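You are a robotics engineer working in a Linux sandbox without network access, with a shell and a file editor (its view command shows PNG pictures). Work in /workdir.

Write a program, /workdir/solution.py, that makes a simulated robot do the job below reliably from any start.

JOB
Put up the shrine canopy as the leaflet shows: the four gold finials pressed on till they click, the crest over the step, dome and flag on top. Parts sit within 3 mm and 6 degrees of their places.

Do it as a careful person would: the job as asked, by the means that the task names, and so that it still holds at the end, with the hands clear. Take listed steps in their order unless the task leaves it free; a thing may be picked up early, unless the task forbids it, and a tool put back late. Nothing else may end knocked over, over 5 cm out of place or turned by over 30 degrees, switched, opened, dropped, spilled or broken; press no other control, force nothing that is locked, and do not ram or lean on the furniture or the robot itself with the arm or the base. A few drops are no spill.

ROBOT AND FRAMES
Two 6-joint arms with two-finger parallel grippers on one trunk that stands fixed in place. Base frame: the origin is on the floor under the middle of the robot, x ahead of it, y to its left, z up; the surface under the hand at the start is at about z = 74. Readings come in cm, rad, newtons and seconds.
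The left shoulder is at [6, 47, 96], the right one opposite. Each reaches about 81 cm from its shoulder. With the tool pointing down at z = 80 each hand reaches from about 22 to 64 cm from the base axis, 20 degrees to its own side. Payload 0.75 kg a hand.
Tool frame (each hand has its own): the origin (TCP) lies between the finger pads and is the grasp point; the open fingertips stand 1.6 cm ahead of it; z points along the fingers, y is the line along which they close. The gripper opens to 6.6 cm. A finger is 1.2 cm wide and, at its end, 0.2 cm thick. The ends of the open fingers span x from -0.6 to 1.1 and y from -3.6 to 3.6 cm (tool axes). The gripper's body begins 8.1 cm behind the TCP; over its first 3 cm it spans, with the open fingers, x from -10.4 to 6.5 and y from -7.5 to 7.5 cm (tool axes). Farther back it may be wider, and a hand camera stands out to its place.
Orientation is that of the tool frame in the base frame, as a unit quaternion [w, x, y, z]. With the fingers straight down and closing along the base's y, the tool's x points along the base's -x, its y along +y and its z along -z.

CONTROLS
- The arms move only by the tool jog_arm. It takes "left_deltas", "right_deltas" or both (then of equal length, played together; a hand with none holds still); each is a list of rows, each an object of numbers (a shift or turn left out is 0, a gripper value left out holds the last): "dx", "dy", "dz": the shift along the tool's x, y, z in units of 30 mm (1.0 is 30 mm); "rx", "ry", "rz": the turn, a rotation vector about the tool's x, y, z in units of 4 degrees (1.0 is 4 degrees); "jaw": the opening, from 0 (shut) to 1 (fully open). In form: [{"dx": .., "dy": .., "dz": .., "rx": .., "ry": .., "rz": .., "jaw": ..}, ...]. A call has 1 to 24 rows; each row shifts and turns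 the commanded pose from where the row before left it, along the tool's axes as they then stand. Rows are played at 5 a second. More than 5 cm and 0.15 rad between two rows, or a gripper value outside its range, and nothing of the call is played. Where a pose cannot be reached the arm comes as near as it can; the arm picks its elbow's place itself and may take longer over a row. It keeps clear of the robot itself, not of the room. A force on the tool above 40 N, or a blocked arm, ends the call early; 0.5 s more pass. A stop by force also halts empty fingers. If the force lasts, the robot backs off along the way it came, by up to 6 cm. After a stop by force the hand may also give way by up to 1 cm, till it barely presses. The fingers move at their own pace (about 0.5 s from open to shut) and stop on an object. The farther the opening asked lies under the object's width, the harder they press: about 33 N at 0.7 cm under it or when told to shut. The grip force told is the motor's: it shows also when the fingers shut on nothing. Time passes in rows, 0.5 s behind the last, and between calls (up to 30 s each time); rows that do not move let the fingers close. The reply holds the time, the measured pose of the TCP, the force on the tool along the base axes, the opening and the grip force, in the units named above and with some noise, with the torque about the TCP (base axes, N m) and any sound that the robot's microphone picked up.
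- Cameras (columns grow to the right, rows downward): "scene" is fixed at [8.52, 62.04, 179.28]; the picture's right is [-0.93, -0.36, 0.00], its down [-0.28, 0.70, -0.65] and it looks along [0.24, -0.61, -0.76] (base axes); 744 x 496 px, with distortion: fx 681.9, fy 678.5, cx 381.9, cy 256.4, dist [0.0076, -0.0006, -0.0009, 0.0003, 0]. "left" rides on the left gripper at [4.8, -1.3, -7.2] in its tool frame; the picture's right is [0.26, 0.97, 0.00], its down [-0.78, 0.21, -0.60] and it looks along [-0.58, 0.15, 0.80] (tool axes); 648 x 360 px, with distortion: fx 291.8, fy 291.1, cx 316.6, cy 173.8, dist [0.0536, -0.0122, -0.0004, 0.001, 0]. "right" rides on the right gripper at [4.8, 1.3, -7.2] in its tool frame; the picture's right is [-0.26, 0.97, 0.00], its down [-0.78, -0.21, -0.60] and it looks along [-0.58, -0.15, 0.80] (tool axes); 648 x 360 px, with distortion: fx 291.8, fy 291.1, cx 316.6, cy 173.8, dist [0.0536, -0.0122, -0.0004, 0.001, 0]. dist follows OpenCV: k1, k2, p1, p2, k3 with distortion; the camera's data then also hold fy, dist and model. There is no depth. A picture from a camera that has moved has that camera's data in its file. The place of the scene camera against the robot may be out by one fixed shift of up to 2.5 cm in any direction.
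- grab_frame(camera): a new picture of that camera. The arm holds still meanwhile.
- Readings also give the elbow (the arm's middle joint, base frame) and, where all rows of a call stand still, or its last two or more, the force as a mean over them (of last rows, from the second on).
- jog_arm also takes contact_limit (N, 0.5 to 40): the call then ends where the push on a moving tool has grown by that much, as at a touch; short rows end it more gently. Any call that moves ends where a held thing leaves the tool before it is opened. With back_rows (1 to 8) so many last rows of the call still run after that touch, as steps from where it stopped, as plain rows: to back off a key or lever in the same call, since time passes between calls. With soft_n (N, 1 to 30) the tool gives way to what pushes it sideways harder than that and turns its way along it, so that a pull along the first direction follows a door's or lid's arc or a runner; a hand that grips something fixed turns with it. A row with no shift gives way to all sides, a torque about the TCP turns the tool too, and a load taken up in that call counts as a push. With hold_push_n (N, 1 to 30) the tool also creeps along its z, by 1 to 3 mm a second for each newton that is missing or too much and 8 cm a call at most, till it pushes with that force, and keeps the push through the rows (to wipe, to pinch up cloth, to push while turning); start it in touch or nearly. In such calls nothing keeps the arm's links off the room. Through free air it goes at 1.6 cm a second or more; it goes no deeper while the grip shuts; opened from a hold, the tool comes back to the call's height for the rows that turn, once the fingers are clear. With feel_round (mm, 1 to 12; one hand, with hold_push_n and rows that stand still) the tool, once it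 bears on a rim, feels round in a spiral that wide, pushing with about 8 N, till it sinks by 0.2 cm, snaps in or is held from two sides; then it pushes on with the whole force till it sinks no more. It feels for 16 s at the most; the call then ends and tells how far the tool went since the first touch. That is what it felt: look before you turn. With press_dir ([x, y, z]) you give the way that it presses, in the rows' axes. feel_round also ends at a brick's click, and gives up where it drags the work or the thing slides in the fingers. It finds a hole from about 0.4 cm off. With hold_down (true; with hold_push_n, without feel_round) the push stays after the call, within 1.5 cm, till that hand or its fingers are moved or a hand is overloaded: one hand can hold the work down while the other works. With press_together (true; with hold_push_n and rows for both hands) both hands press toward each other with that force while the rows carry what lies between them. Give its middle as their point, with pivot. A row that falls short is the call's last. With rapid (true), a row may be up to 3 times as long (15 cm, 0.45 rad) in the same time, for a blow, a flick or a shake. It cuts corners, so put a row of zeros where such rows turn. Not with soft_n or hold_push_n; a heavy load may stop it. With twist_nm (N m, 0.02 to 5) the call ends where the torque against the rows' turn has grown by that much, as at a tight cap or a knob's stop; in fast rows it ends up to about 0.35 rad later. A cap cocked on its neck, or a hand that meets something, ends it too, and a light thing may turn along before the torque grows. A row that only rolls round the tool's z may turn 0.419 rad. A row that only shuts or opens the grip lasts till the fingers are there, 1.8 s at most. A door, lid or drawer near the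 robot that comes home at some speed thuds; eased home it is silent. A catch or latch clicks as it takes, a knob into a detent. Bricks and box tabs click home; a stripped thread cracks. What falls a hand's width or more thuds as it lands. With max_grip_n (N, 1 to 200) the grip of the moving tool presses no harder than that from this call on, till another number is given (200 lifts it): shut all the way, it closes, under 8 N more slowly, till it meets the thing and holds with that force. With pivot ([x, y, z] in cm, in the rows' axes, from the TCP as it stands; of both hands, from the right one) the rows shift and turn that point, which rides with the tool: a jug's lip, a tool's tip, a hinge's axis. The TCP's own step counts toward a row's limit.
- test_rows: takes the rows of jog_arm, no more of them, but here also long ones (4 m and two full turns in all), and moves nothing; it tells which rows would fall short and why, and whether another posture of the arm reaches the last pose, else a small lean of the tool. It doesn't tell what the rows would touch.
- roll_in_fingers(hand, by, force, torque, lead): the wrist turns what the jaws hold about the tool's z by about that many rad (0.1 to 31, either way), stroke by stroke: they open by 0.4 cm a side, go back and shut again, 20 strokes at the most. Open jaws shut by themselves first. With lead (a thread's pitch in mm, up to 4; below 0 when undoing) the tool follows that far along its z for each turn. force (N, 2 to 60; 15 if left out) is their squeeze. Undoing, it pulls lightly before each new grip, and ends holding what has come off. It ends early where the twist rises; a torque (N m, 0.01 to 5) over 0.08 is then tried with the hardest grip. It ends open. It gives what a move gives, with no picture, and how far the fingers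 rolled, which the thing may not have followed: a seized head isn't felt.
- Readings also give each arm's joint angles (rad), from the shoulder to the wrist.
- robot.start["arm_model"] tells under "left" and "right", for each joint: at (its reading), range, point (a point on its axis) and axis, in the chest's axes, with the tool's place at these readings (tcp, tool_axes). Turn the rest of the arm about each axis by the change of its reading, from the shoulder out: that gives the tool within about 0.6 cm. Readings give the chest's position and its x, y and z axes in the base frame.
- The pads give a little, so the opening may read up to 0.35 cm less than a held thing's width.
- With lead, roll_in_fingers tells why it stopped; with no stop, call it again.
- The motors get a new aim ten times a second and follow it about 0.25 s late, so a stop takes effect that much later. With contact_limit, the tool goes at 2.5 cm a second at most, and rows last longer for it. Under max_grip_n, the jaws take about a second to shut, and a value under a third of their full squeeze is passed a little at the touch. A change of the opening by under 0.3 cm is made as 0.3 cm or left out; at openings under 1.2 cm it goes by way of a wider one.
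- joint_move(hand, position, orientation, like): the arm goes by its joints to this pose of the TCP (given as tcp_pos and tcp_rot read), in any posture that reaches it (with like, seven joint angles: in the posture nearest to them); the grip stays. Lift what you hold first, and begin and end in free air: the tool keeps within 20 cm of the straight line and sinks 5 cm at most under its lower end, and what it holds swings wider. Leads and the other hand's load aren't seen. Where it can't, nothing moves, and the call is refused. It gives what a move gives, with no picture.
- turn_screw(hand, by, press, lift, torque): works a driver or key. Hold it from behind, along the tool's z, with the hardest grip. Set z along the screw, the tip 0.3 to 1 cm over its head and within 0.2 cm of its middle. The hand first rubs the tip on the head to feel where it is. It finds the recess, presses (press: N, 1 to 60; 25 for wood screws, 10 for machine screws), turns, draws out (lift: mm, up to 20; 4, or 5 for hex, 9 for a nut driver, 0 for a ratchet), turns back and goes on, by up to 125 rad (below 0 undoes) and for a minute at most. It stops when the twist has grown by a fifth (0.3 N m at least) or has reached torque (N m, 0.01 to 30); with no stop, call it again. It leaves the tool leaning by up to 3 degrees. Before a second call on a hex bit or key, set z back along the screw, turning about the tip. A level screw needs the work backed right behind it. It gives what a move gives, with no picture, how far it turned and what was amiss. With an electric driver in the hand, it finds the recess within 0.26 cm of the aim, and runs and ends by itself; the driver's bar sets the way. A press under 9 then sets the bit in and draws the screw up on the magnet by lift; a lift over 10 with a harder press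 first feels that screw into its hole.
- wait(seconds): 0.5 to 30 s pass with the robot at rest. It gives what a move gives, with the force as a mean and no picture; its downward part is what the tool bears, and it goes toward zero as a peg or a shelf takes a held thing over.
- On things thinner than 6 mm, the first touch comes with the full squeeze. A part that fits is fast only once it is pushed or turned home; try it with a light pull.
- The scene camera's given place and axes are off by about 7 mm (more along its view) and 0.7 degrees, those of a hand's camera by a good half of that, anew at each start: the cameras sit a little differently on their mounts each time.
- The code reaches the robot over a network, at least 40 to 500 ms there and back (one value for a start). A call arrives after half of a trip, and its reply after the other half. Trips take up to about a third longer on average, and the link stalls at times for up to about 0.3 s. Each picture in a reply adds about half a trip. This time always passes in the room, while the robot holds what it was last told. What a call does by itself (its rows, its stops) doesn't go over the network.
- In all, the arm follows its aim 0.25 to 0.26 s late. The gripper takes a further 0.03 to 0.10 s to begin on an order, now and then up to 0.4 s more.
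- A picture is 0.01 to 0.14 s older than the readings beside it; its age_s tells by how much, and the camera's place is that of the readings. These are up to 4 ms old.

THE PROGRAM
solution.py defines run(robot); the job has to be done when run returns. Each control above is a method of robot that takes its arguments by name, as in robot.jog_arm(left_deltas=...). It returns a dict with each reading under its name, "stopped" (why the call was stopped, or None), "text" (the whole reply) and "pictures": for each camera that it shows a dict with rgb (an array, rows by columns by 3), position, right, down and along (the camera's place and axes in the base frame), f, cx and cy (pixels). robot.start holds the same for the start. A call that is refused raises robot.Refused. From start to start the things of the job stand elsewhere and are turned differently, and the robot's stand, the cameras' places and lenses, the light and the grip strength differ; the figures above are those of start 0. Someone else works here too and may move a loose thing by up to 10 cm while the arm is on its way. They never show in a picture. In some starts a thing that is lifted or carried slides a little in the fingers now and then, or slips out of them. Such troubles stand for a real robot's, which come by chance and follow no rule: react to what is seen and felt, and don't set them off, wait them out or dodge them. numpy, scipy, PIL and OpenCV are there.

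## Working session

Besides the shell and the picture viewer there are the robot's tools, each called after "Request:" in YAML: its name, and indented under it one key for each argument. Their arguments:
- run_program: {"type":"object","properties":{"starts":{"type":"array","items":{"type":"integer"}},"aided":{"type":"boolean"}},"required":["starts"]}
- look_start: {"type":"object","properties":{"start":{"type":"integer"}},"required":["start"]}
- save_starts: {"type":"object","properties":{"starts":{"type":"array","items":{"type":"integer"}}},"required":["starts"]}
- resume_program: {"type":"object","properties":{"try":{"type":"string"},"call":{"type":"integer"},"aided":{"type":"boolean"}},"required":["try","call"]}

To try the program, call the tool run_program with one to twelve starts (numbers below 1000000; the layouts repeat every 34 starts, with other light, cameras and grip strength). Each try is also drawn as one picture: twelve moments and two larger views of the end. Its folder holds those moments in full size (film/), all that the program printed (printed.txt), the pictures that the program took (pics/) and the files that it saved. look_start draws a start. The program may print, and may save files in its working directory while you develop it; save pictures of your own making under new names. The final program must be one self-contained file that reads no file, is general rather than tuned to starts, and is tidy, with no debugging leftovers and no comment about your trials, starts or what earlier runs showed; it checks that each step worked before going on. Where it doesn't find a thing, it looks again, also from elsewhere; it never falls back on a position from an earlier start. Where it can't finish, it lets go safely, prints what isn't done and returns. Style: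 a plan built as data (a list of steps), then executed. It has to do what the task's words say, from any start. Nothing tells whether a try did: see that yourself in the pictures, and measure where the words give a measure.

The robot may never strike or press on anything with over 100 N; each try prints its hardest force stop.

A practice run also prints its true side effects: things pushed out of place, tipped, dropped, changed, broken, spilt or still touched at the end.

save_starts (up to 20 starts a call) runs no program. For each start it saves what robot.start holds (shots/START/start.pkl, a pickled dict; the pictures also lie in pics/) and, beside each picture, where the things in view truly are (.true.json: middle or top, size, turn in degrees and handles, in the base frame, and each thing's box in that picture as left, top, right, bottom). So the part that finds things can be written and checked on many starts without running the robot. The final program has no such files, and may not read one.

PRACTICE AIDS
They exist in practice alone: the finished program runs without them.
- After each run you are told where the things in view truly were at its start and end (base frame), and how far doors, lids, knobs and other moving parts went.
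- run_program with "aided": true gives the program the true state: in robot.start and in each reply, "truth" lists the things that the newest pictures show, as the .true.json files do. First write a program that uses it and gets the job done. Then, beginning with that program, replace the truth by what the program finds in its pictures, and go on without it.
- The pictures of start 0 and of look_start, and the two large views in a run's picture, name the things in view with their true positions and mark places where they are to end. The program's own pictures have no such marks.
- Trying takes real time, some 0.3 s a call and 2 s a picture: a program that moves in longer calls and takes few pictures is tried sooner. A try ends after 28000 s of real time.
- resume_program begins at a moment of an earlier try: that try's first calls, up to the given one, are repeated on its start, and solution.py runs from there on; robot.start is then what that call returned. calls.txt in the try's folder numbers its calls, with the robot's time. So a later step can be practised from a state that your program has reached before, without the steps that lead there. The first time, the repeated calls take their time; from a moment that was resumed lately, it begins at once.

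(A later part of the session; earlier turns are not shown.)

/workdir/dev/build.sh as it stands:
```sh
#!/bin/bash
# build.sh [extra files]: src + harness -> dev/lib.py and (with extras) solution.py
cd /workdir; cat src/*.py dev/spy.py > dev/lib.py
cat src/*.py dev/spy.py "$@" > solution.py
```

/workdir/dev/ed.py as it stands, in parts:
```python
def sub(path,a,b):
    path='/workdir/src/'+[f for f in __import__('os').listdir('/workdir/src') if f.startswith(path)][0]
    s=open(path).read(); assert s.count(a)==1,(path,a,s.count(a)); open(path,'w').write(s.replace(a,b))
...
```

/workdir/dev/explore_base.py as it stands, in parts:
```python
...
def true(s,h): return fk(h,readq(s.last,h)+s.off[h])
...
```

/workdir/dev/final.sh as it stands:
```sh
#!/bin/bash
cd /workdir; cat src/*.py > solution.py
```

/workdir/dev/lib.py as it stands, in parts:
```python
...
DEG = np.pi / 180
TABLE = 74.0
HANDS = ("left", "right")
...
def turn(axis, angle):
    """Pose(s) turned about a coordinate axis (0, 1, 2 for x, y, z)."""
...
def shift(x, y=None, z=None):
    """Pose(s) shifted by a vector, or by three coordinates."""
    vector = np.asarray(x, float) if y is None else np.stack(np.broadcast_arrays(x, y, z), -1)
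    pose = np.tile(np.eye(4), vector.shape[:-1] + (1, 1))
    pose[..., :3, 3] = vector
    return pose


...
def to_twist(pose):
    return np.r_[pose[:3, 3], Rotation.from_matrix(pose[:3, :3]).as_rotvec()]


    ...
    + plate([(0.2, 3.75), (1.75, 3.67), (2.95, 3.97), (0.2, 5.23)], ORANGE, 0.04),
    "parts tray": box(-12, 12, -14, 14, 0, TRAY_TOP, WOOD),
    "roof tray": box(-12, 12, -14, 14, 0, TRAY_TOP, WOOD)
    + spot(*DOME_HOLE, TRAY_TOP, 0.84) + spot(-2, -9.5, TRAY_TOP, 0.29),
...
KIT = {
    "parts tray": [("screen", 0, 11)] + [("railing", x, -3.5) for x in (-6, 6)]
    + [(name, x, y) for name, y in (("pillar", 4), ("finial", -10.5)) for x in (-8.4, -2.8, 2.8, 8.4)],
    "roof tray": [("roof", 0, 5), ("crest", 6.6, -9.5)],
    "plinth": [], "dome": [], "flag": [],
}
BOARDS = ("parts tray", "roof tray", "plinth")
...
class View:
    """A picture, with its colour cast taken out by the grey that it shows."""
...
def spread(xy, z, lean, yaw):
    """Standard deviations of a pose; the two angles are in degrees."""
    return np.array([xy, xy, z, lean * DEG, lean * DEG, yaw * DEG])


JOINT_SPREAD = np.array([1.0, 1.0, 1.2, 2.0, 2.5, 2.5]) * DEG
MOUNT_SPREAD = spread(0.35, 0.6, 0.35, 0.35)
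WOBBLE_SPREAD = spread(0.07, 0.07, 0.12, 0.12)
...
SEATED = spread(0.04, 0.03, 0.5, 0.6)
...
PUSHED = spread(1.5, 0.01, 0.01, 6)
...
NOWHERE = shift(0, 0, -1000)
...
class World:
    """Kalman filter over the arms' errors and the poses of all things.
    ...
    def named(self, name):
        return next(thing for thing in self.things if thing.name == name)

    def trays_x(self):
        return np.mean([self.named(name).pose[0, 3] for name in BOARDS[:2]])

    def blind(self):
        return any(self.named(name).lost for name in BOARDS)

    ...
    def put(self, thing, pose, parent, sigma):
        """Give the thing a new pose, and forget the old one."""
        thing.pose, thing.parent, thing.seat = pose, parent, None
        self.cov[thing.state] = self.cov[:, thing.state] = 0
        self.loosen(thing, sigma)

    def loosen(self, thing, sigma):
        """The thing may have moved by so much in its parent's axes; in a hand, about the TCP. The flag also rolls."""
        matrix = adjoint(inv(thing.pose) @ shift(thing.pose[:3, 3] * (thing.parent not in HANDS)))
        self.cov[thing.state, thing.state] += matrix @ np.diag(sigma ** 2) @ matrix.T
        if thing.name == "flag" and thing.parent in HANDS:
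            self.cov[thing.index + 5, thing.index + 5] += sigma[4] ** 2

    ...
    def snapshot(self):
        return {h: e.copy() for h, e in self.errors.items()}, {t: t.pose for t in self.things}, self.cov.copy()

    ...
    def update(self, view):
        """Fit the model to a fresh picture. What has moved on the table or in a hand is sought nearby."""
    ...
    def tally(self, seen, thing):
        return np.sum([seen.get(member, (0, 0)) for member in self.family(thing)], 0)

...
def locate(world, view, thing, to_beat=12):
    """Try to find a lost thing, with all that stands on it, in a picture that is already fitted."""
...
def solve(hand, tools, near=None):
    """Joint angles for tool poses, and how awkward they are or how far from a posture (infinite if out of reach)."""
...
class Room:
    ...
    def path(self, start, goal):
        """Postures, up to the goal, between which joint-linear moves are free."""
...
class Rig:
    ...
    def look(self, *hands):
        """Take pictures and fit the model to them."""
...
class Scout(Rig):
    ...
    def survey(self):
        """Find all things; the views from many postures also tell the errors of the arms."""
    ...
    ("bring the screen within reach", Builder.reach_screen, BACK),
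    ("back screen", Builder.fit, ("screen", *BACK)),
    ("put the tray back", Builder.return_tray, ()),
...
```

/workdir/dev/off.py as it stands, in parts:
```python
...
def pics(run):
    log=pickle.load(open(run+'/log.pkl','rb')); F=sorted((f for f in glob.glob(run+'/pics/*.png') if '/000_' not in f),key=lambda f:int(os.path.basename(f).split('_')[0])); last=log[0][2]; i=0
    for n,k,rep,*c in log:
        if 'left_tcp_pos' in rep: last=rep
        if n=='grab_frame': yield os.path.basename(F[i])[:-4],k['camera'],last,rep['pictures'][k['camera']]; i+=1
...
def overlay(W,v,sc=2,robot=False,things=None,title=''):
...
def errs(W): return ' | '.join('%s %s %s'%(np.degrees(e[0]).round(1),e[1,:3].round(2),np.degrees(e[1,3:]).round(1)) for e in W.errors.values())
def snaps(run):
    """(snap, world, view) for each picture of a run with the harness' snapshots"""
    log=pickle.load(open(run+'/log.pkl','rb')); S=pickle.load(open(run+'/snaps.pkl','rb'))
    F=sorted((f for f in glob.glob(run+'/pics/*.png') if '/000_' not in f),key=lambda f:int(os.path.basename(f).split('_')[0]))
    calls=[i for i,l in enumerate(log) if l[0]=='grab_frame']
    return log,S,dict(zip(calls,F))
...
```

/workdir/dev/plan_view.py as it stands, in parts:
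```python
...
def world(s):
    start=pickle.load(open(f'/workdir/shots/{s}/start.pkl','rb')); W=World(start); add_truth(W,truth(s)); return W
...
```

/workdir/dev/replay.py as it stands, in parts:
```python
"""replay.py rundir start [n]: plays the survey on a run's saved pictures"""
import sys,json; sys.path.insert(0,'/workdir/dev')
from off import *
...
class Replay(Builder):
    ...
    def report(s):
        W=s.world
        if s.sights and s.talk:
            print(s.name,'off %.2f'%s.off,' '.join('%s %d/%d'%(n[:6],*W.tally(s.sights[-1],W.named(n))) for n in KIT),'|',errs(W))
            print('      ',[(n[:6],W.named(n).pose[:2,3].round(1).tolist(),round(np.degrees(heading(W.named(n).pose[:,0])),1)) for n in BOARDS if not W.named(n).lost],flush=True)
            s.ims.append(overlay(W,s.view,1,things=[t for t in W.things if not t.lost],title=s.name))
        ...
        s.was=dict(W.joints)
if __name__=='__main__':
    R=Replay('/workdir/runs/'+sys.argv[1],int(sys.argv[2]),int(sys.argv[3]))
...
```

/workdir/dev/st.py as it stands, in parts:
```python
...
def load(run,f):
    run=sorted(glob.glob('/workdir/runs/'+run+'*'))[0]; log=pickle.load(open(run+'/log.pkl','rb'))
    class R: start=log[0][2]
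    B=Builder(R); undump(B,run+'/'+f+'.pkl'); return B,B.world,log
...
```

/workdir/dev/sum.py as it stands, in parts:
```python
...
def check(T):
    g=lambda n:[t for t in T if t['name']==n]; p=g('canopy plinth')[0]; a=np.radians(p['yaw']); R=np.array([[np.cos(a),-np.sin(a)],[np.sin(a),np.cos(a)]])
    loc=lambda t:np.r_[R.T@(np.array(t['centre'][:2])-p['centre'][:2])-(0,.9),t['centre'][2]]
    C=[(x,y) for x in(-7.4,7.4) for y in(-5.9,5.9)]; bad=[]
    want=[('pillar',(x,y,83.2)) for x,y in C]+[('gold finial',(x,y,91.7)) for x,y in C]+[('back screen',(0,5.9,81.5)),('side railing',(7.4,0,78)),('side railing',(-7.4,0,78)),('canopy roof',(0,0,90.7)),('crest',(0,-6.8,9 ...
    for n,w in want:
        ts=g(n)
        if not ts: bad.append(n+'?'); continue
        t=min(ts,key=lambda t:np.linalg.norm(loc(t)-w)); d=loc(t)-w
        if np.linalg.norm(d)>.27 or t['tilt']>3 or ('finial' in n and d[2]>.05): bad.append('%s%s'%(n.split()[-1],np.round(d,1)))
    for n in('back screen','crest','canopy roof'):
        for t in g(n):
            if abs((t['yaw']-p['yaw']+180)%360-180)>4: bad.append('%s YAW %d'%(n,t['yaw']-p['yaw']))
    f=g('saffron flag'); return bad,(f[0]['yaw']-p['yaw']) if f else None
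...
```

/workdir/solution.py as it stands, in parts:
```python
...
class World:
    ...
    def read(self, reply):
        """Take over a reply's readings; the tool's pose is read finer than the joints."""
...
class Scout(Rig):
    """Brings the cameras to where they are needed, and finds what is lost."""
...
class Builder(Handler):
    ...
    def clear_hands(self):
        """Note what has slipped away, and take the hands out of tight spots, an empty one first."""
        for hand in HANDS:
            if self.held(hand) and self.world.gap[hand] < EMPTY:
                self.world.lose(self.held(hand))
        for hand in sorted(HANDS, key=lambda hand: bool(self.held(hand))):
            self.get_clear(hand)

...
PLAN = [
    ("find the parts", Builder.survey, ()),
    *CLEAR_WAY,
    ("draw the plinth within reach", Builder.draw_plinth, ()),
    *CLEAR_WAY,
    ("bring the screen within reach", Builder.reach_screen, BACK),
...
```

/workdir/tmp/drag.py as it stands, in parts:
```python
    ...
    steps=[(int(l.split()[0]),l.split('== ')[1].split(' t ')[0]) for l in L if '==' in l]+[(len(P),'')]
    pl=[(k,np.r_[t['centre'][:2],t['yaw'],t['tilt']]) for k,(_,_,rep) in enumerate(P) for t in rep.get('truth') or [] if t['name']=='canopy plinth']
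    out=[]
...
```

```bash
cd /workdir && cat dev/ed.py && cat > tmp/e1.py <<'EOF'
import sys; sys.path.insert(0,'/workdir/dev')
from ed import sub
sub('40','''WOBBLE_SPREAD = spread(0.07, 0.07, 0.12, 0.12)
''','''WOBBLE_SPREAD = spread(0.07, 0.07, 0.12, 0.12)
ARMS_COV = np.diag(np.tile(np.r_[JOINT_SPREAD, MOUNT_SPREAD, WOBBLE_SPREAD], 2) ** 2)
''')
sub('40','''        self.cov = np.diag(np.tile(np.r_[JOINT_SPREAD, MOUNT_SPREAD, WOBBLE_SPREAD], 2) ** 2)
        self.things, self.calibrated = [], False
''','''        self.cov, self.things, self.calibrated = ARMS_COV.copy(), [], False
''')
sub('40','''    def settle_wobble(self):''','''    def distrust(self):
        """Keep the arms' errors and the places on the table as no more than first guesses."""
        arms = slice(len(ARMS_COV))
        self.cov[arms] = self.cov[:, arms] = 0
        self.cov[arms, arms], self.calibrated = ARMS_COV, False
        for thing in self.things:
            if thing.parent is None and not thing.lost:
                self.loosen(thing, PUSHED)

    def settle_wobble(self):''')
sub('65','''        self.backdrop = shift(world.trays_x() + 17, 0, TABLE)
''','''        self.backdrop = shift(world.trays_x() + 17, 0, TABLE)
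        world.distrust()  # Fits to such distant views are often a little false.
''')
EOF
python3 tmp/e1.py && cat src/*.py dev/spy.py > dev/lib.py && cat > dev/chi.py <<'EOF'
import os; os.environ['OMP_NUM_THREADS']=os.environ['OPENBLAS_NUM_THREADS']='1'
import sys; sys.path.insert(0,'/workdir/dev')
from replay import *
cv2.setNumThreads(1)
out=[]; V=os.environ.get('VAR','1')
_u=World.update
def upd(W,view):
    W.settle_wobble(); e,_,cov=W.snapshot(); seen=_u(W,view)
    d=np.concatenate([(W.errors[h]-e[h]).ravel() for h in HANDS])
    k=18*HANDS.index(view.hand); s=slice(k,k+18)
    out.append('%s%.0f'%(view.hand[0],d[s]@np.linalg.solve(cov[s,s],d[s]))); return seen
World.update=upd
_d=World.distrust
def dis(W):
    out.append('|')
    if V=='0': return
    _d(W)
    if V=='2':
        for h in HANDS: W.errors[h]*=0
World.distrust=dis
for a in sys.argv[1:]:
    run=glob.glob('/workdir/runs/05[0-4]_start'+a)[-1]; out.clear()
    R=Replay(run,int(a),int(os.environ.get('N',20)),False); W=R.world
    try:
        R.survey()
        while True: R.look(os.path.basename(R.F[0])[:-4].split('_')[1])
    except Done: pass
    T={}
    for c in('scene','left','right'):
        for t in json.load(open(f'/workdir/shots/{a}/pics/000_{c}.true.json'))['things']: T.setdefault(t['name'],t)
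    o=[]
    for n,m,dy in(('plinth','canopy plinth',.9),('parts tray','back screen',-11),('roof tray','canopy roof',-5)):
        if m in T:
            p=shift(*T[m]['centre'][:2],74)@turn(2,T[m]['yaw']*DEG)@shift(0,dy,0); q=W.named(n).pose
            o.append('%.1f %.1f %.1f'%(*(q-p)[:2,3],np.degrees(to_twist(inv(p)@q)[5])))
    print(a,'V'+V,' '.join(out),'\n     ',o,errs(W),flush=True)
EOF
(VAR=1 timeout 560 python3 dev/chi.py 250 247 253 238 244 248 > tmp/chi1.txt 2>&1 &
VAR=0 timeout 560 python3 dev/chi.py 250 247 253 238 244 248 > tmp/chi2.txt 2>&1; wait); paste -d'\n' <(grep -v differs tmp/chi2.txt | paste - -) <(grep -v differs tmp/chi1.txt | paste - -) | tr '\t' '\n'
```

```text
def sub(path,a,b):
    path='/workdir/src/'+[f for f in __import__('os').listdir('/workdir/src') if f.startswith(path)][0]
    s=open(path).read(); assert s.count(a)==1,(path,a,s.count(a)); open(path,'w').write(s.replace(a,b))
def between(path,a,z,b):
    """replace from the start of text a up to (not including) text z"""
    path='/workdir/src/'+[f for f in __import__('os').listdir('/workdir/src') if f.startswith(path)][0]
    s=open(path).read(); assert s.count(a)==1,(path,a,s.count(a)); i=s.index(a); j=s.index(z,i+1) if z else len(s); open(path,'w').write(s[:i]+b+s[j:])
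250 V0 l0 l70 r5 r4 | r3 r2 r1 r1 r0 r0 r4 r0 r4 r0 r3 l68 l116 l62 l23 l37 
      ['0.0 -1.1 -1.3', '0.6 -0.9 -1.4', '-0.7 -1.1 -1.6'] [ 0.2  0.6 -1.4  2.  -1.2  0.3] [0.4  0.15 0.35] [-0.1 -0.  -0.1] | [-1.5  0.  -0.   0.3  2.   2.7] [-0.06  0.49  0.25] [-0.3 -0.1  0. ]
250 V1 l0 l70 r5 r4 | r3 r9 r10 r5 r3 r5 r1 r9 r7 r0 r4 l12 l46 l16 l10 l15 
      ['-0.2 -0.7 -1.0', '0.2 -0.6 -1.1', '-0.7 -0.7 -1.3'] [ 0.1 -0.3 -0.   2.1 -1.7  0.8] [0.35 0.09 0.36] [-0.1 -0.1 -0.1] | [-1.1  0.   0.   0.4  2.1  2.7] [-0.05  0.5   0.21] [-0.3 -0.1  0.1]
247 V0 l0 l15 r6 r5 | r4 r2 r2 r2 r1 r2 l39 l82 l61 l19 l27 l6 r2 r1 r4 r3 
      ['1.5 -0.4 0.2', '1.4 -0.3 -0.1', '1.4 -0.4 -0.2'] [-0.8  1.4 -2.4  0.4  0.  -2.3] [-0.55 -0.15 -1.  ] [0.1 0.1 0.2] | [ 0.4  0.6 -1.  -2.3 -2.6  1.4] [-0.47 -0.22  0.18] [-0.2 -0.4 -0.2]
247 V1 l0 l16 r5 r4 | r0 r1 r2 r1 r190 r15 l0 l16 l8 l27 l15 l17 r60 r18 r11 r19 
      ['1.1 0.2 0.8', '0.9 0.3 0.3', '1.3 0.1 0.2'] [-0.9  0.6 -1.4  0.5  0.1 -2.2] [-0.52 -0.35 -0.89] [-0.2  0.1  0.2] | [ 1.2  1.6 -3.3 -2.1 -0.6  1.7] [-0.6  -0.55  0.37] [-0.7 -0.4 -0.3]
253 V0 l0 l26 r8 r8 | r6 r10 r1 r1 r4 r2 l50 l23 l38 l6 l30 l7 r2 r0 r1 r1 
      ['0.2 0.1 -0.6', '0.3 0.1 0.2', '0.1 0.0 -0.3'] [-0.3  0.6 -0.7  0.2  0.2 -2.7] [ 0.21  0.29 -0.03] [0.1 0.1 0. ] | [-0.2  0.2 -0.4 -0.1  0.6  0.2] [ 0.07  0.11 -0.44] [-0.1 -0.1 -0.1]
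253 V1 l0 l25 r14 r13 | r0 r5 r3 r1 r3 r1 l1 l27 l5 l3 l3 l2 r1 r1 r1 r0 
      ['-0.1 0.2 -0.5', '-0.1 0.2 0.4', '-0.1 0.2 -0.2'] [-0.2 -0.3  0.2  0.3  0.  -2.4] [0.21 0.19 0.28] [0.  0.1 0.1] | [ 0.   0.1 -0.2 -0.1  0.5  0.3] [ 0.08  0.13 -0.47] [-0.1 -0.  -0.1]
Traceback (most recent call last):
  File "/workdir/dev/chi.py", line 26, in <module>
Traceback (most recent call last):
  File "/workdir/dev/chi.py", line 26, in <module>
    while True: R.look(os.path.basename(R.F[0])[:-4].split('_')[1])
                                        ~~~^^^
IndexError: list index out of range

IndexError: list index out of range
```

```bash
cd /workdir && grep -n "LIMITS\|def spare_turn" -A2 src/10_maths.py | head -20; ls runs/0[3-5]*/log.pkl | sed 's/runs.//; s/.log.pkl//' | tr '\n' ' '; cat > tmp/pl.py <<'EOF'
import sys; sys.path.insert(0,'/workdir/dev')
from off import *
for f in sorted(glob.glob('/workdir/runs/04*/snaps.pkl')):
    S=pickle.load(open(f,'rb'))
    if len(S)<60: continue
    pl=lambda s,h:((s['errors'][h][:2]/(JOINT_SPREAD,MOUNT_SPREAD))**2).sum()
    d=lambda a,b,h:(((a['errors'][h][:2]-b['errors'][h][:2])/(JOINT_SPREAD,MOUNT_SPREAD))**2).sum()
    print(f.split('/')[-2],' '.join('%s[%.0f %.0f %.0f | %.1f %.1f]'%(h[0],pl(S[3],h),pl(S[17],h),pl(S[-1],h),d(S[3],S[-1],h),d(S[17],S[-1],h)) for h in HANDS))
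EOF
python3 tmp/pl.py
```

```text
030_start12 030_start15 030_start16 030_start17 030_start19 030_start2 030_start20 030_start23 030_start24 030_start31 030_start32 030_start8 031_start1 031_start12 031_start2 031_start23 031_start25 031_start28 031_start29 031_start3 031_start32 031_start33 031_start5 031_start8 032_start34 032_start38 032_start40 032_start41 032_start43 032_start44 032_start45 032_start47 032_start48 032_start52 032_start54 032_start55 033_start36 033_start37 033_start38 033_start39 033_start42 033_start44 034_start36 034_start42 034_start44 034_start46 034_start49 034_start50 034_start51 034_start52 034_start53 034_start56 034_start57 034_start58 035_start100 035_start101 035_start102 035_start103 035_start104 035_start105 035_start106 035_start107 035_start108 035_start109 035_start110 035_start111 036_start104 036_start112 036_start113 036_start114 036_start115 036_start116 037_start116 037_start117 037_start118 037_start119 038_start117 038_start119 038_start86 038_start93 039_start120 039_start121 039_start122 039_start123 039_start124 039_start125 039_start126 039_start127 039_start128 039_start129 039_start130 039_start131 040_start120 040_start132 040_start133 040_start134 040_start135 040_start136 040_start137 040_start138 040_start139 040_start140 040_start141 040_start142 044_start108 044_start109 044_start110 044_start111 044_start112 044_start113 044_start114 044_start120 044_start138 044_start139 047_start163 047_start164 047_start165 047_start167 047_start170 047_start171 047_start172 047_start173 047_start174 047_start191 048_start175 048_start176 048_start177 048_start178 048_start179 048_start180 048_start181 048_start182 048_start183 048_start184 053_start1 053_start12 053_start2 053_start23 053_start238 053_start24 053_start25 053_start7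 040_start120 l[5 14 10 | 10.9 0.5] r[9 11 11 | 4.8 0.1]
040_start132 l[21 27 24 | 6.0 0.6] r[13 8 9 | 3.8 0.6]
040_start133 l[7 4 5 | 3.0 0.3] r[6 6 6 | 2.2 0.5]
040_start134 l[7 10 10 | 7.2 0.4] r[8 10 10 | 1.5 0.3]
040_start135 l[10 6 6 | 12.3 1.0] r[3 6 6 | 4.9 0.2]
040_start136 l[6 5 5 | 3.0 0.5] r[7 7 8 | 1.7 0.1]
040_start137 l[3 3 3 | 2.5 0.5] r[5 6 6 | 1.8 0.0]
040_start138 l[6 8 10 | 2.7 0.3] r[4 4 4 | 2.8 0.2]
040_start139 l[7 5 5 | 3.2 0.3] r[3 3 4 | 0.7 0.5]
040_start140 l[6 10 10 | 4.2 0.1] r[2 2 3 | 0.9 0.2]
040_start141 l[2 6 6 | 5.4 0.9] r[7 7 6 | 3.0 0.2]
040_start142 l[10 9 10 | 4.1 0.1] r[9 5 5 | 5.1 0.6]
044_start108 l[6 9 9 | 7.8 0.9] r[11 8 10 | 3.7 0.9]
044_start109 l[4 5 4 | 3.1 0.4] r[3 3 3 | 0.7 0.5]
044_start110 l[6 7 6 | 2.5 0.2] r[4 4 4 | 1.9 0.2]
044_start111 l[13 7 5 | 13.6 2.3] r[7 6 6 | 2.0 0.2]
044_start112 l[5 8 8 | 1.9 0.0] r[11 15 16 | 1.8 0.1]
044_start113 l[5 6 8 | 4.4 2.2] r[6 5 5 | 0.7 0.1]
044_start114 l[4 3 3 | 5.6 0.3] r[5 6 6 | 2.8 0.7]
044_start120 l[3 3 3 | 1.3 0.2] r[9 10 11 | 2.5 0.3]
044_start138 l[6 9 10 | 3.4 0.2] r[4 4 4 | 3.5 0.1]
044_start139 l[6 5 5 | 1.4 0.6] r[3 4 4 | 1.1 0.4]
047_start163 l[1 3 3 | 3.0 0.1] r[2 4 3 | 0.6 0.3]
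047_start164 l[22 17 14 | 6.8 0.8] r[4 4 4 | 2.7 0.1]
047_start165 l[9 12 12 | 7.6 0.2] r[5 5 5 | 1.4 0.0]
047_start167 l[9 9 9 | 2.8 0.4] r[11 10 10 | 3.6 0.3]
047_start170 l[9 9 8 | 3.0 0.2] r[7 7 7 | 0.9 0.2]
047_start171 l[4 6 5 | 1.0 0.1] r[5 6 6 | 2.8 0.1]
047_start172 l[6 11 11 | 5.2 0.1] r[3 7 7 | 4.6 0.1]
047_start173 l[4 6 6 | 2.1 0.2] r[4 4 4 | 2.5 0.2]
047_start174 l[7 8 9 | 0.9 0.1] r[3 3 3 | 0.5 0.1]
047_start191 l[6 4 3 | 5.6 0.4] r[7 9 9 | 2.5 0.1]
048_start175 l[4 7 7 | 2.3 0.4] r[9 8 8 | 2.0 0.2]
048_start176 l[8 9 9 | 4.1 0.3] r[7 6 5 | 4.7 0.1]
048_start177 l[3 5 4 | 3.3 0.1] r[5 5 5 | 2.0 0.3]
048_start178 l[12 8 6 | 6.5 0.7] r[5 4 4 | 1.4 0.2]
048_start179 l[15 5 3 | 10.6 1.0] r[9 10 11 | 2.3 0.3]
048_start180 l[6 6 6 | 2.5 0.3] r[7 6 6 | 1.8 0.4]
048_start181 l[5 6 8 | 2.7 1.6] r[6 5 5 | 1.0 0.1]
048_start182 l[25 3 2 | 22.6 0.7] r[10 6 6 | 1.9 0.4]
048_start183 l[10 7 7 | 12.6 1.4] r[7 7 6 | 2.7 0.4]
048_start184 l[1 2 2 | 1.0 0.1] r[2 2 2 | 1.6 0.3]
```

```bash
cd /workdir && grep -n "spare_turn\|RANGE\|LOW\b" src/10_maths.py | head; cat > dev/chi.py <<'EOF'
import os; os.environ['OMP_NUM_THREADS']=os.environ['OPENBLAS_NUM_THREADS']='1'
import sys; sys.path.insert(0,'/workdir/dev')
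from off import *
from PIL import Image
cv2.setNumThreads(1)
V=os.environ.get('VAR','1')
def play(run,n=17,V=V,talk=False):
    """the survey's logic without its choices of posture, on the pictures of a harness run"""
    log=pickle.load(open(run+'/log.pkl','rb')); S=pickle.load(open(run+'/snaps.pkl','rb'))
    F=sorted((f for f in glob.glob(run+'/pics/*.png') if '/000_' not in f),key=lambda f:int(os.path.basename(f).split('_')[0]))
    W=World(log[0][2]); out=[]; ims=[]
    for k,(s,f) in enumerate(zip(S[:n],F)):
        h=s['hand']; W.joints=dict(s['joints']); W.gap=dict(s['gap']); view=View(h,W.lens[h],np.array(Image.open(f).convert('RGB')))
        if k==4:
            out.append('|')
            if V!='0': W.distrust()
        W.settle_wobble(); e,_,cov=W.snapshot(); seen=W.update(view)
        d=np.concatenate([(W.errors[x]-e[x]).ravel() for x in HANDS]); i=18*HANDS.index(h); sl=slice(i,i+18)
        out.append('%s%.0f'%(h[0],d[sl]@np.linalg.solve(cov[sl,sl],d[sl])))
        for t in W.things:
            m,x=W.tally(seen,t)
            if t.parent is None and not t.lost and x>=(14 if t.name not in BOARDS else 100) and m<.3*x: W.put(t,NOWHERE,None,SEATED); out[-1]+='-'+t.name[0]
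            if t.parent is None and t.lost and (t.name in BOARDS or not W.blind()): locate(W,view,t)
        if talk: print(out[-1],' '.join('%s %d/%d'%(n[:6],*W.tally(seen,W.named(n))) for n in KIT),errs(W)); ims.append(overlay(W,view,1,things=[t for t in W.things if not t.lost],title=str(k)))
    dd=[(((W.errors[h][:2]-S[-1]['errors'][h][:2])/(JOINT_SPREAD,MOUNT_SPREAD))**2).sum() for h in HANDS]
    print(run[-12:],'V'+V,' '.join(out),' => %.1f %.1f'%tuple(dd),flush=True); return ims
if __name__=='__main__':
    for a in sys.argv[1:]: play('/workdir/runs/'+a)
EOF
R="048_start182 048_start183 044_start111 040_start135 040_start120 048_start179 044_start113 047_start164 048_start181 044_start108"
(VAR=1 timeout 560 python3 dev/chi.py $R > tmp/chi1.txt 2>&1 &
VAR=0 timeout 560 python3 dev/chi.py $R > tmp/chi2.txt 2>&1; wait); paste -d'\n' tmp/chi2.txt tmp/chi1.txt
```

```text
76:JOINT_LOW = np.array([-3.05, -1.81, 0.2, -3.05, -1.83, -3.05])
048_start182 V0 l0 l23 r6 r4 | r1 r4 r2 r3 r3 r1 l50 l40 l19 l37 l15 l18 r2  => 0.9 0.4
048_start182 V1 l0 l23 r6 r4 | r0 r2 r3 r2 r3 r1 l4 l22 l14 l23 l5 l8 r2  => 0.2 0.4
048_start183 V0 l0 l16 r2 r8 | r6 r6 r3 r4 r1 r2 l24 l22 l31-f l21 l14 l29 r1  => 2.6 0.5
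048_start183 V1 l0 l14 r2 r5 | r0 r2 r6 r7 r1 r6 l1 l1 l11 l6 l2 l3 r0  => 0.1 0.3
044_start111 V0 l0 l4 r4 r2 | r3 r5 r2 r2 r0 r2 l7 l1 l7 l4 l1 l3 r1  => 0.8 0.2
044_start111 V1 l0 l19 r9 r3 | r0 r3-f r1 r2 r1 r3 l0 l4 l10 l4 l2 l1 r2  => 0.7 0.1
040_start135 V0 l0 l14 r3 r2 | r3 r4 r1 r3 r0 r2 l5 l15 l2 l7 l4 l6 r2  => 1.4 0.1
040_start135 V1 l0 l19 r3 r2 | r0-f r5 r0 r1 r1 r1 l3 l13 l4 l2 l2 l2 r2  => 0.2 0.1
040_start120 V0 l0 l6 r6 r5 | r3 r2 r2 r8 r3 r4 l4 l5 l10 l2 l3 l3 r2  => 6.9 0.2
040_start120 V1 l0 l6 r0 r3 | r0 r1 r2 r7 r4 r3 l2 l3 l10 l5 l3 l1 r3  => 6.7 0.2
048_start179 V0 l0 l13 r6 r5 | r2 r7 r2 r2 r1 r1 l11 l16 l31 l21 l5 l4 r3  => 0.7 0.4
048_start179 V1 l0 l3 r8 r11 | r0 r3 r1 r1 r0 r0 l0 l2 l4 l1 l3 l2 r1  => 0.1 0.3
044_start113 V0 l0 l3 r4 r4 | r2 r6 r1 r2 r2 r1 l2 l1 l2 l2 l2 l1 r3  => 2.1 0.1
044_start113 V1 l0 l4 r5 r1 | r0 r1 r1 r1 r2 r3 l0 l1 l3 l2 l1 l2 r2  => 2.3 0.2
047_start164 V0 l0 l14 r7 r5 | r3 r5 r1 r1 r1 r1 l2 l23 l52 l5 l6 l5 r1  => 1.0 0.1
047_start164 V1 l0 l14 r6-d r4 | r0 r4 r0 r2 r1 r1 l0 l4 l14 l6 l7 l2 r1  => 0.1 0.0
048_start181 V0 l0 l4 r7 r1 | r2 r1 r1 r4 r17 r4 l3 l6 l6 l3 l6 l2 r3  => 1.3 0.1
048_start181 V1 l0 l4 r5 r1 | r0 r1 r3 r4 r2 r1 l0 l2 l4 l1 l6 l1 r2  => 1.4 0.1
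044_start108 V0 l0 l2 r5 r13 | r3 r24 r5 r2 r6 r13 l11 l12 l9 l9 l11 l2 l9  => 0.9 0.7
044_start108 V1 l0 l3 r6 r15 | r0-d r5 r8 r2 r5 r11 l3 l5 l23 l12 l12 l1 l6  => 0.5 0.4
```

```bash
cd /workdir && cat > tmp/e2.py <<'EOF'
import sys; sys.path.insert(0,'/workdir/dev')
from ed import sub
sub('90','''    drawn, tray_home = False, None
''','''    drawn, tray_home, recoveries = False, None, 0

    def begun(self):
        return any(thing.seat is not None for thing in self.world.things)
''')
sub('90','''        """Get the hands clear, and bring the model back in line with the table."""
        world = self.world
        self.clear_hands()
''','''        """Get the hands clear, and bring the model back in line with the table.

        Troubles that keep coming before the first part is seated cast doubt on the survey, which is then done anew.
        """
        world = self.world
        self.clear_hands()
        self.recoveries += 1
        if self.recoveries >= 3 and not self.begun() and not any(map(self.held, HANDS)):
            self.surveyed, self.recoveries = False, 0
            self.survey()
''')
sub('90','''        if any(other.seat is not None for other in world.things):
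            return
        way =''','''        if self.begun():
            return
        way =''')
EOF
python3 tmp/e2.py && cat > dev/x_miscal.py <<'EOF'


# ---- test hook: spoil the left arm's calibration after the first survey, and stop after the first railing
_start=int(os.getcwd().split('start')[-1]) if 'start' in os.getcwd() else 1
_survey=Scout.survey; _n=[0]
def _spoil(s):
    if not _n[0] and _start!=250:
        h='left' if _start%2==0 else 'right'; e=s.world.errors[h]
        e[0]+=np.radians([1.5,1.,-2.7,-.5,1.6,-2.]); e[1,:3]+=(.5,.2,.6)
    _n[0]=1
def _tell(s):
    return ' | '.join('%s %s'%(np.degrees(e[0]).round(1),e[1,:3].round(2)) for e in s.world.errors.values())
_dis=World.distrust
def _distrust(W): print('distrust at',SPY[0].last.get('clock')); _dis(W)
World.distrust=_distrust
def _said(s):
    if not _n[0]: print('surveyed',_tell(s))
PLAN[:]=[PLAN[0],('tell',_said,()),('spoil',_spoil,())]+PLAN[1:10]+[('end',lambda s:print('end',_tell(s)),())]
EOF
bash dev/build.sh dev/x_miscal.py && python3 -c "import ast;ast.parse(open('solution.py').read())"
```

```text
(no output)
```

Request:
run_program:
  starts: [250,12,5,20]
  aided: true

```text
start 250: the program ran to its end; ended at 603 s after 430 calls; force stops 0; side effects: none; picture: runs/057_start250/film.png
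truly, at the start (base frame, cm): canopy plinth middle [57.5, -18.3, 75.4], turned -103.0 degrees; pillar middle [62.2, 17.3, 82.4], turned -99.0 degrees; pillar middle [61.3, 11.8, 82.4], turned -99.0 degrees; pillar middle [60.4, 6.3, 82.4], turned -99.0 degrees; pillar middle [59.5, 0.7, 82.4], turned -99.0 degrees; back screen middle [67.8, 7.9, 80.7], turned -99.0 degrees; side railing middle [54.4, 16.2, 77.2], turned -99.0 degrees; side railing middle [52.5, 4.3, 77.2], turned -99.0 degrees; canopy roof middle [63.4, -47.1, 77.7], turned -88.0 degrees; dome middle [40.4, -25.4, 77.1], turned 162.0 degrees; saffron flag middle [38.6, -52.7, 74.4], turned 32.0 degrees; crest middle [49.1, -54.1, 77.6], turned -88.0 degrees; gold finial middle [47.9, 19.6, 77.7], turned -99.0 degrees; gold finial middle [47.0, 14.1, 77.7], turned -99.0 degrees; gold finial middle [46.1, 8.6, 77.7], turned -99.0 degrees; gold finial middle [45.2, 3.1, 77.7], turned -99.0 degrees
truly, at the end (base frame, cm): canopy plinth middle [46.0, -14.4, 75.4], turned -90.0 degrees; pillar middle [59.9, 18.5, 82.4], turned -100.0 degrees; pillar middle [58.9, 13.0, 82.4], turned -100.0 degrees; pillar middle [57.9, 7.5, 82.4], turned -100.0 degrees; pillar middle [56.9, 2.0, 82.4], turned -101.0 degrees; back screen middle [52.8, -14.4, 81.5], turned -90.0 degrees; side railing middle [52.1, 17.4, 77.2], turned -100.0 degrees; side railing middle [46.9, -21.8, 78.0], turned 180.0 degrees; canopy roof middle [63.4, -47.1, 77.7], turned -88.0 degrees; dome middle [48.7, -39.5, 77.9], turned 145.0 degrees; saffron flag middle [38.6, -52.7, 74.4], turned 32.0 degrees; crest middle [49.1, -54.1, 77.6], turned -88.0 degrees; gold finial middle [45.6, 21.0, 77.7], turned -100.0 degrees; gold finial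 middle [44.7, 15.6, 77.7], turned -100.0 degrees; gold finial middle [43.7, 10.1, 77.7], turned -100.0 degrees; gold finial middle [42.6, 4.6, 77.7], turned -100.0 degrees
distrust at 36.2
surveyed [ 0.3 -0.1 -0.3  1.9 -1.5  1.1] [0.2  0.2  0.31] | [-1.2 -0.1  0.1  0.4  2.   2.5] [-0.14  0.53  0.4 ]
end [ 0.3 -0.2 -0.2  1.9 -1.4  1. ] [0.16 0.26 0.39] | [-1.1 -0.1  0.   0.3  2.   2.7] [-0.18  0.48  0.37]
The shrine canopy is up.

start 12: the program ran to its end; ended at 889 s after 580 calls; force stops 0; side effects: none; picture: runs/057_start12/film.png
truly, at the start (base frame, cm): canopy plinth middle [57.5, -18.3, 75.4], turned -103.0 degrees; pillar middle [62.2, 17.3, 82.4], turned -99.0 degrees; pillar middle [61.3, 11.8, 82.4], turned -99.0 degrees; pillar middle [60.4, 6.3, 82.4], turned -99.0 degrees; pillar middle [59.5, 0.7, 82.4], turned -99.0 degrees; back screen middle [67.8, 7.9, 80.7], turned -99.0 degrees; side railing middle [54.4, 16.2, 77.2], turned -99.0 degrees; side railing middle [52.5, 4.3, 77.2], turned -99.0 degrees; canopy roof middle [63.4, -47.1, 77.7], turned -88.0 degrees; dome middle [40.4, -25.4, 77.1], turned 162.0 degrees; saffron flag middle [38.6, -52.7, 74.4], turned 32.0 degrees; crest middle [49.1, -54.1, 77.6], turned -88.0 degrees; gold finial middle [47.9, 19.6, 77.7], turned -99.0 degrees; gold finial middle [47.0, 14.1, 77.7], turned -99.0 degrees; gold finial middle [46.1, 8.6, 77.7], turned -99.0 degrees; gold finial middle [45.2, 3.1, 77.7], turned -99.0 degrees
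truly, at the end (base frame, cm): canopy plinth middle [45.8, -13.4, 75.4], turned -88.0 degrees; pillar middle [59.9, 18.8, 82.4], turned -100.0 degrees; pillar middle [59.0, 13.3, 82.4], turned -100.0 degrees; pillar middle [58.0, 7.8, 82.4], turned -100.0 degrees; pillar middle [57.1, 2.3, 82.4], turned -100.0 degrees; back screen middle [52.6, -13.3, 81.5], turned -88.0 degrees; side railing middle [52.2, 17.6, 77.2], turned -99.0 degrees; side railing middle [46.9, -20.8, 78.0], turned -179.0 degrees; canopy roof middle [63.4, -47.1, 77.7], turned -88.0 degrees; dome middle [48.7, -39.6, 77.9], turned 134.0 degrees; saffron flag middle [38.6, -52.7, 74.4], turned 32.0 degrees; crest middle [49.1, -54.1, 77.6], turned -88.0 degrees; gold finial middle [45.6, 21.1, 77.7], turned -99.0 degrees; gold finial middle [44.7, 15.7, 77.7], turned -99.0 degrees; gold finial middle [43.8, 10.2, 77.7], turned -99.0 degrees; gold finial middle [42.8, 4.8, 77.7], turned -100.0 degrees
distrust at 38.9
surveyed [ 0.   0.4 -1.1  1.8 -0.9  1. ] [-0.28 -0.03 -0.38] | [-1.4  0.  -0.1  0.3  2.1  3.1] [ 0.17  0.07 -0.92]
draw the plinth within reach: the plinth is not where it was
draw the plinth within reach: an arm fell short of its aim
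draw the plinth within reach: the plinth is not where it was
distrust at 400.9
end [ 0.2 -0.2 -0.2  2.  -1.4  0.7] [-0.12 -0.14 -0.26] | [-1.  -0.1 -0.1  0.4  2.   3.1] [ 0.2   0.02 -0.93]
The shrine canopy is up.

start 5: the program ran to its end; ended at 949 s after 580 calls; force stops 0; side effects: none; picture: runs/057_start5/film.png
truly, at the start (base frame, cm): canopy plinth middle [46.1, -14.8, 75.4], turned -76.0 degrees; pillar middle [47.5, 23.7, 82.4], turned -88.0 degrees; pillar middle [47.7, 18.1, 82.4], turned -88.0 degrees; pillar middle [47.9, 12.5, 82.4], turned -88.0 degrees; pillar middle [48.1, 6.9, 82.4], turned -88.0 degrees; back screen middle [54.8, 15.6, 80.7], turned -88.0 degrees; side railing middle [40.1, 21.1, 77.2], turned -88.0 degrees; side railing middle [40.5, 9.1, 77.2], turned -88.0 degrees; canopy roof middle [49.2, -43.6, 77.7], turned -84.0 degrees; dome middle [28.8, -15.7, 77.1], turned 20.0 degrees; saffron flag middle [28.2, -49.0, 74.4], turned 50.0 degrees; crest middle [35.5, -51.8, 77.6], turned -84.0 degrees; gold finial middle [33.0, 23.2, 77.7], turned -88.0 degrees; gold finial middle [33.2, 17.6, 77.7], turned -88.0 degrees; gold finial middle [33.4, 12.0, 77.7], turned -88.0 degrees; gold finial middle [33.6, 6.4, 77.7], turned -88.0 degrees
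truly, at the end (base frame, cm): canopy plinth middle [32.3, -8.4, 75.4], turned -90.0 degrees; pillar middle [47.5, 23.7, 82.4], turned -88.0 degrees; pillar middle [47.7, 18.1, 82.4], turned -88.0 degrees; pillar middle [47.9, 12.5, 82.4], turned -88.0 degrees; pillar middle [48.1, 6.9, 82.4], turned -88.0 degrees; back screen middle [39.1, -8.3, 81.5], turned -90.0 degrees; side railing middle [33.2, -15.7, 78.0], turned -180.0 degrees; side railing middle [40.5, 9.1, 77.2], turned -88.0 degrees; canopy roof middle [49.2, -43.6, 77.7], turned -84.0 degrees; dome middle [46.3, -69.9, 77.1], turned 41.0 degrees; saffron flag middle [28.2, -49.0, 74.4], turned 50.0 degrees; crest middle [35.5, -51.8, 77.6], turned -84.0 degrees; gold finial middle [33.0, 23.2, 77.7], turned -88.0 degrees; gold finial middle [33.2, 17.6, 77.7], turned -88.0 degrees; gold finial middle [33.4, 12.0, 77.7], turned -88.0 degrees; gold finial middle [33.6, 6.4, 77.7], turned -88.0 degrees
distrust at 39.3
surveyed [-1.   0.1  0.2  1.1  0.8 -1.2] [-0.04  0.35 -0.12] | [-0.8  0.1  0.1  3.  -1.3 -1.2] [ 0.15 -0.45  0.41]
get the dome out of the way: the dome is not where it was
get the dome out of the way: the right arm cannot follow a straight line there
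draw the plinth within reach: the plinth has moved
distrust at 548.5
draw the plinth within reach: the plinth is not where it was
end [-1.1 -0.   0.5  1.4  0.8 -1. ] [-0.02  0.29 -0.2 ] | [-0.5  0.2 -0.1  3.1 -1.1 -0.9] [ 0.1  -0.44  0.44]
The shrine canopy is up.

start 20: the program ran to its end; ended at 963 s after 517 calls; force stops 0; side effects: none; picture: runs/057_start20/film.png
truly, at the start (base frame, cm): canopy plinth middle [49.3, -10.4, 75.4], turned -76.0 degrees; pillar middle [56.9, 28.1, 82.4], turned -91.0 degrees; pillar middle [56.8, 22.5, 82.4], turned -91.0 degrees; pillar middle [56.8, 16.9, 82.4], turned -91.0 degrees; pillar middle [56.7, 11.3, 82.4], turned -91.0 degrees; back screen middle [63.8, 19.7, 80.7], turned -91.0 degrees; side railing middle [49.3, 25.8, 77.2], turned -91.0 degrees; side railing middle [49.2, 13.8, 77.2], turned -91.0 degrees; canopy roof middle [58.6, -39.1, 77.7], turned -89.0 degrees; dome middle [34.6, -29.5, 77.1], turned 48.0 degrees; saffron flag middle [65.2, -16.5, 74.4], turned -165.0 degrees; crest middle [44.3, -46.0, 77.6], turned -89.0 degrees; gold finial middle [42.4, 28.3, 77.7], turned -91.0 degrees; gold finial middle [42.3, 22.7, 77.7], turned -91.0 degrees; gold finial middle [42.3, 17.1, 77.7], turned -91.0 degrees; gold finial middle [42.2, 11.5, 77.7], turned -91.0 degrees
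truly, at the end (base frame, cm): canopy plinth middle [41.8, -5.4, 75.4], turned -91.0 degrees; pillar middle [56.7, 28.2, 82.4], turned -90.0 degrees; pillar middle [56.7, 22.6, 82.4], turned -90.0 degrees; pillar middle [56.7, 17.0, 82.4], turned -90.0 degrees; pillar middle [56.6, 11.4, 82.4], turned -90.0 degrees; back screen middle [48.6, -5.5, 81.5], turned -91.0 degrees; side railing middle [42.6, -12.8, 78.0], turned 179.0 degrees; side railing middle [49.1, 13.8, 77.2], turned -90.0 degrees; canopy roof middle [58.6, -39.1, 77.7], turned -89.0 degrees; dome middle [34.6, -29.5, 77.1], turned 48.0 degrees; saffron flag middle [65.2, -16.5, 74.4], turned -165.0 degrees; crest middle [44.3, -46.0, 77.6], turned -89.0 degrees; gold finial middle [42.1, 11.5, 77.7], turned -90.0 degrees; roof board middle [53.6, -39.2, 75.0], turned -89.0 degrees; pillar board middle [52.7, 19.8, 75.3], turned -90.0 degrees; shrine canopy leaflet middle [83.9, -4.6, 87.3], turned -90.0 degrees
distrust at 40.3
surveyed [-0.3 -0.   0.1  0.3 -0.3 -2.9] [-0.17  0.06 -0.09] | [-0.5 -0.4  0.1  1.2  0.4  7. ] [-0.    0.3  -0.04]
draw the plinth within reach: the plinth has moved
bring the screen within reach: the railing has moved
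back screen: the plinth is not where it was
back screen: the screen is not where it was
right railing: the railing is not where it was
end [ 1.4  0.6 -1.1  0.1  0.5 -2.8] [ 0.07  0.31 -0.12] | [-0.1 -0.5  0.6  1.   0.   7.6] [-0.06  0.35 -0.3 ]
The shrine canopy is up.
```

```bash
cd /workdir && python3 - <<'EOF'
import sys; sys.path.insert(0,'/workdir/dev')
from ed import sub
sub('65','# Fits to such distant views are often a little false.','# Distant views serve to find things, but are too coarse to measure by.')
EOF
bash dev/final.sh && cp solution.py tmp/final_F.py && diff tmp/final_E.py solution.py; awk 'length>120' solution.py | wc -l; python3 -m pyflakes solution.py 2>&1 | head; python3 -c "
import importlib.util,sys
s=importlib.util.spec_from_file_location('s','solution.py'); m=importlib.util.module_from_spec(s); sys.modules['s']=m; s.loader.exec_module(m); print(len(m.PLAN))"; grep -n -i "open(\|pickle\|truth\|debug\|todo" solution.py
```

```text
609a610
> ARMS_COV = np.diag(np.tile(np.r_[JOINT_SPREAD, MOUNT_SPREAD, WOBBLE_SPREAD], 2) ** 2)
673,674c674
<         self.cov = np.diag(np.tile(np.r_[JOINT_SPREAD, MOUNT_SPREAD, WOBBLE_SPREAD], 2) ** 2)
<         self.things, self.calibrated = [], False
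---
>         self.cov, self.things, self.calibrated = ARMS_COV.copy(), [], False
787a788,796
>     def distrust(self):
>         """Keep the arms' errors and the places on the table as no more than first guesses."""
>         arms = slice(len(ARMS_COV))
>         self.cov[arms] = self.cov[:, arms] = 0
>         self.cov[arms, arms], self.calibrated = ARMS_COV, False
>         for thing in self.things:
>             if thing.parent is None and not thing.lost:
>                 self.loosen(thing, PUSHED)
> 
1557a1567
>         world.distrust()  # Distant views serve to find things, but are too coarse to measure by.
2207c2217,2220
<     drawn, tray_home = False, None
---
>     drawn, tray_home, recoveries = False, None, 0
> 
>     def begun(self):
>         return any(thing.seat is not None for thing in self.world.things)
2218c2231,2234
<         """Get the hands clear, and bring the model back in line with the table."""
---
>         """Get the hands clear, and bring the model back in line with the table.
> 
>         Troubles that keep coming before the first part is seated cast doubt on the survey, which is then done anew.
>         """
2220a2237,2240
>         self.recoveries += 1
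>         if self.recoveries >= 3 and not self.begun() and not any(map(self.held, HANDS)):
>             self.surveyed, self.recoveries = False, 0
>             self.survey()
2480c2500
<         if any(other.seat is not None for other in world.things):
---
>         if self.begun():
0
python3.13: No module named pyflakes
32
```

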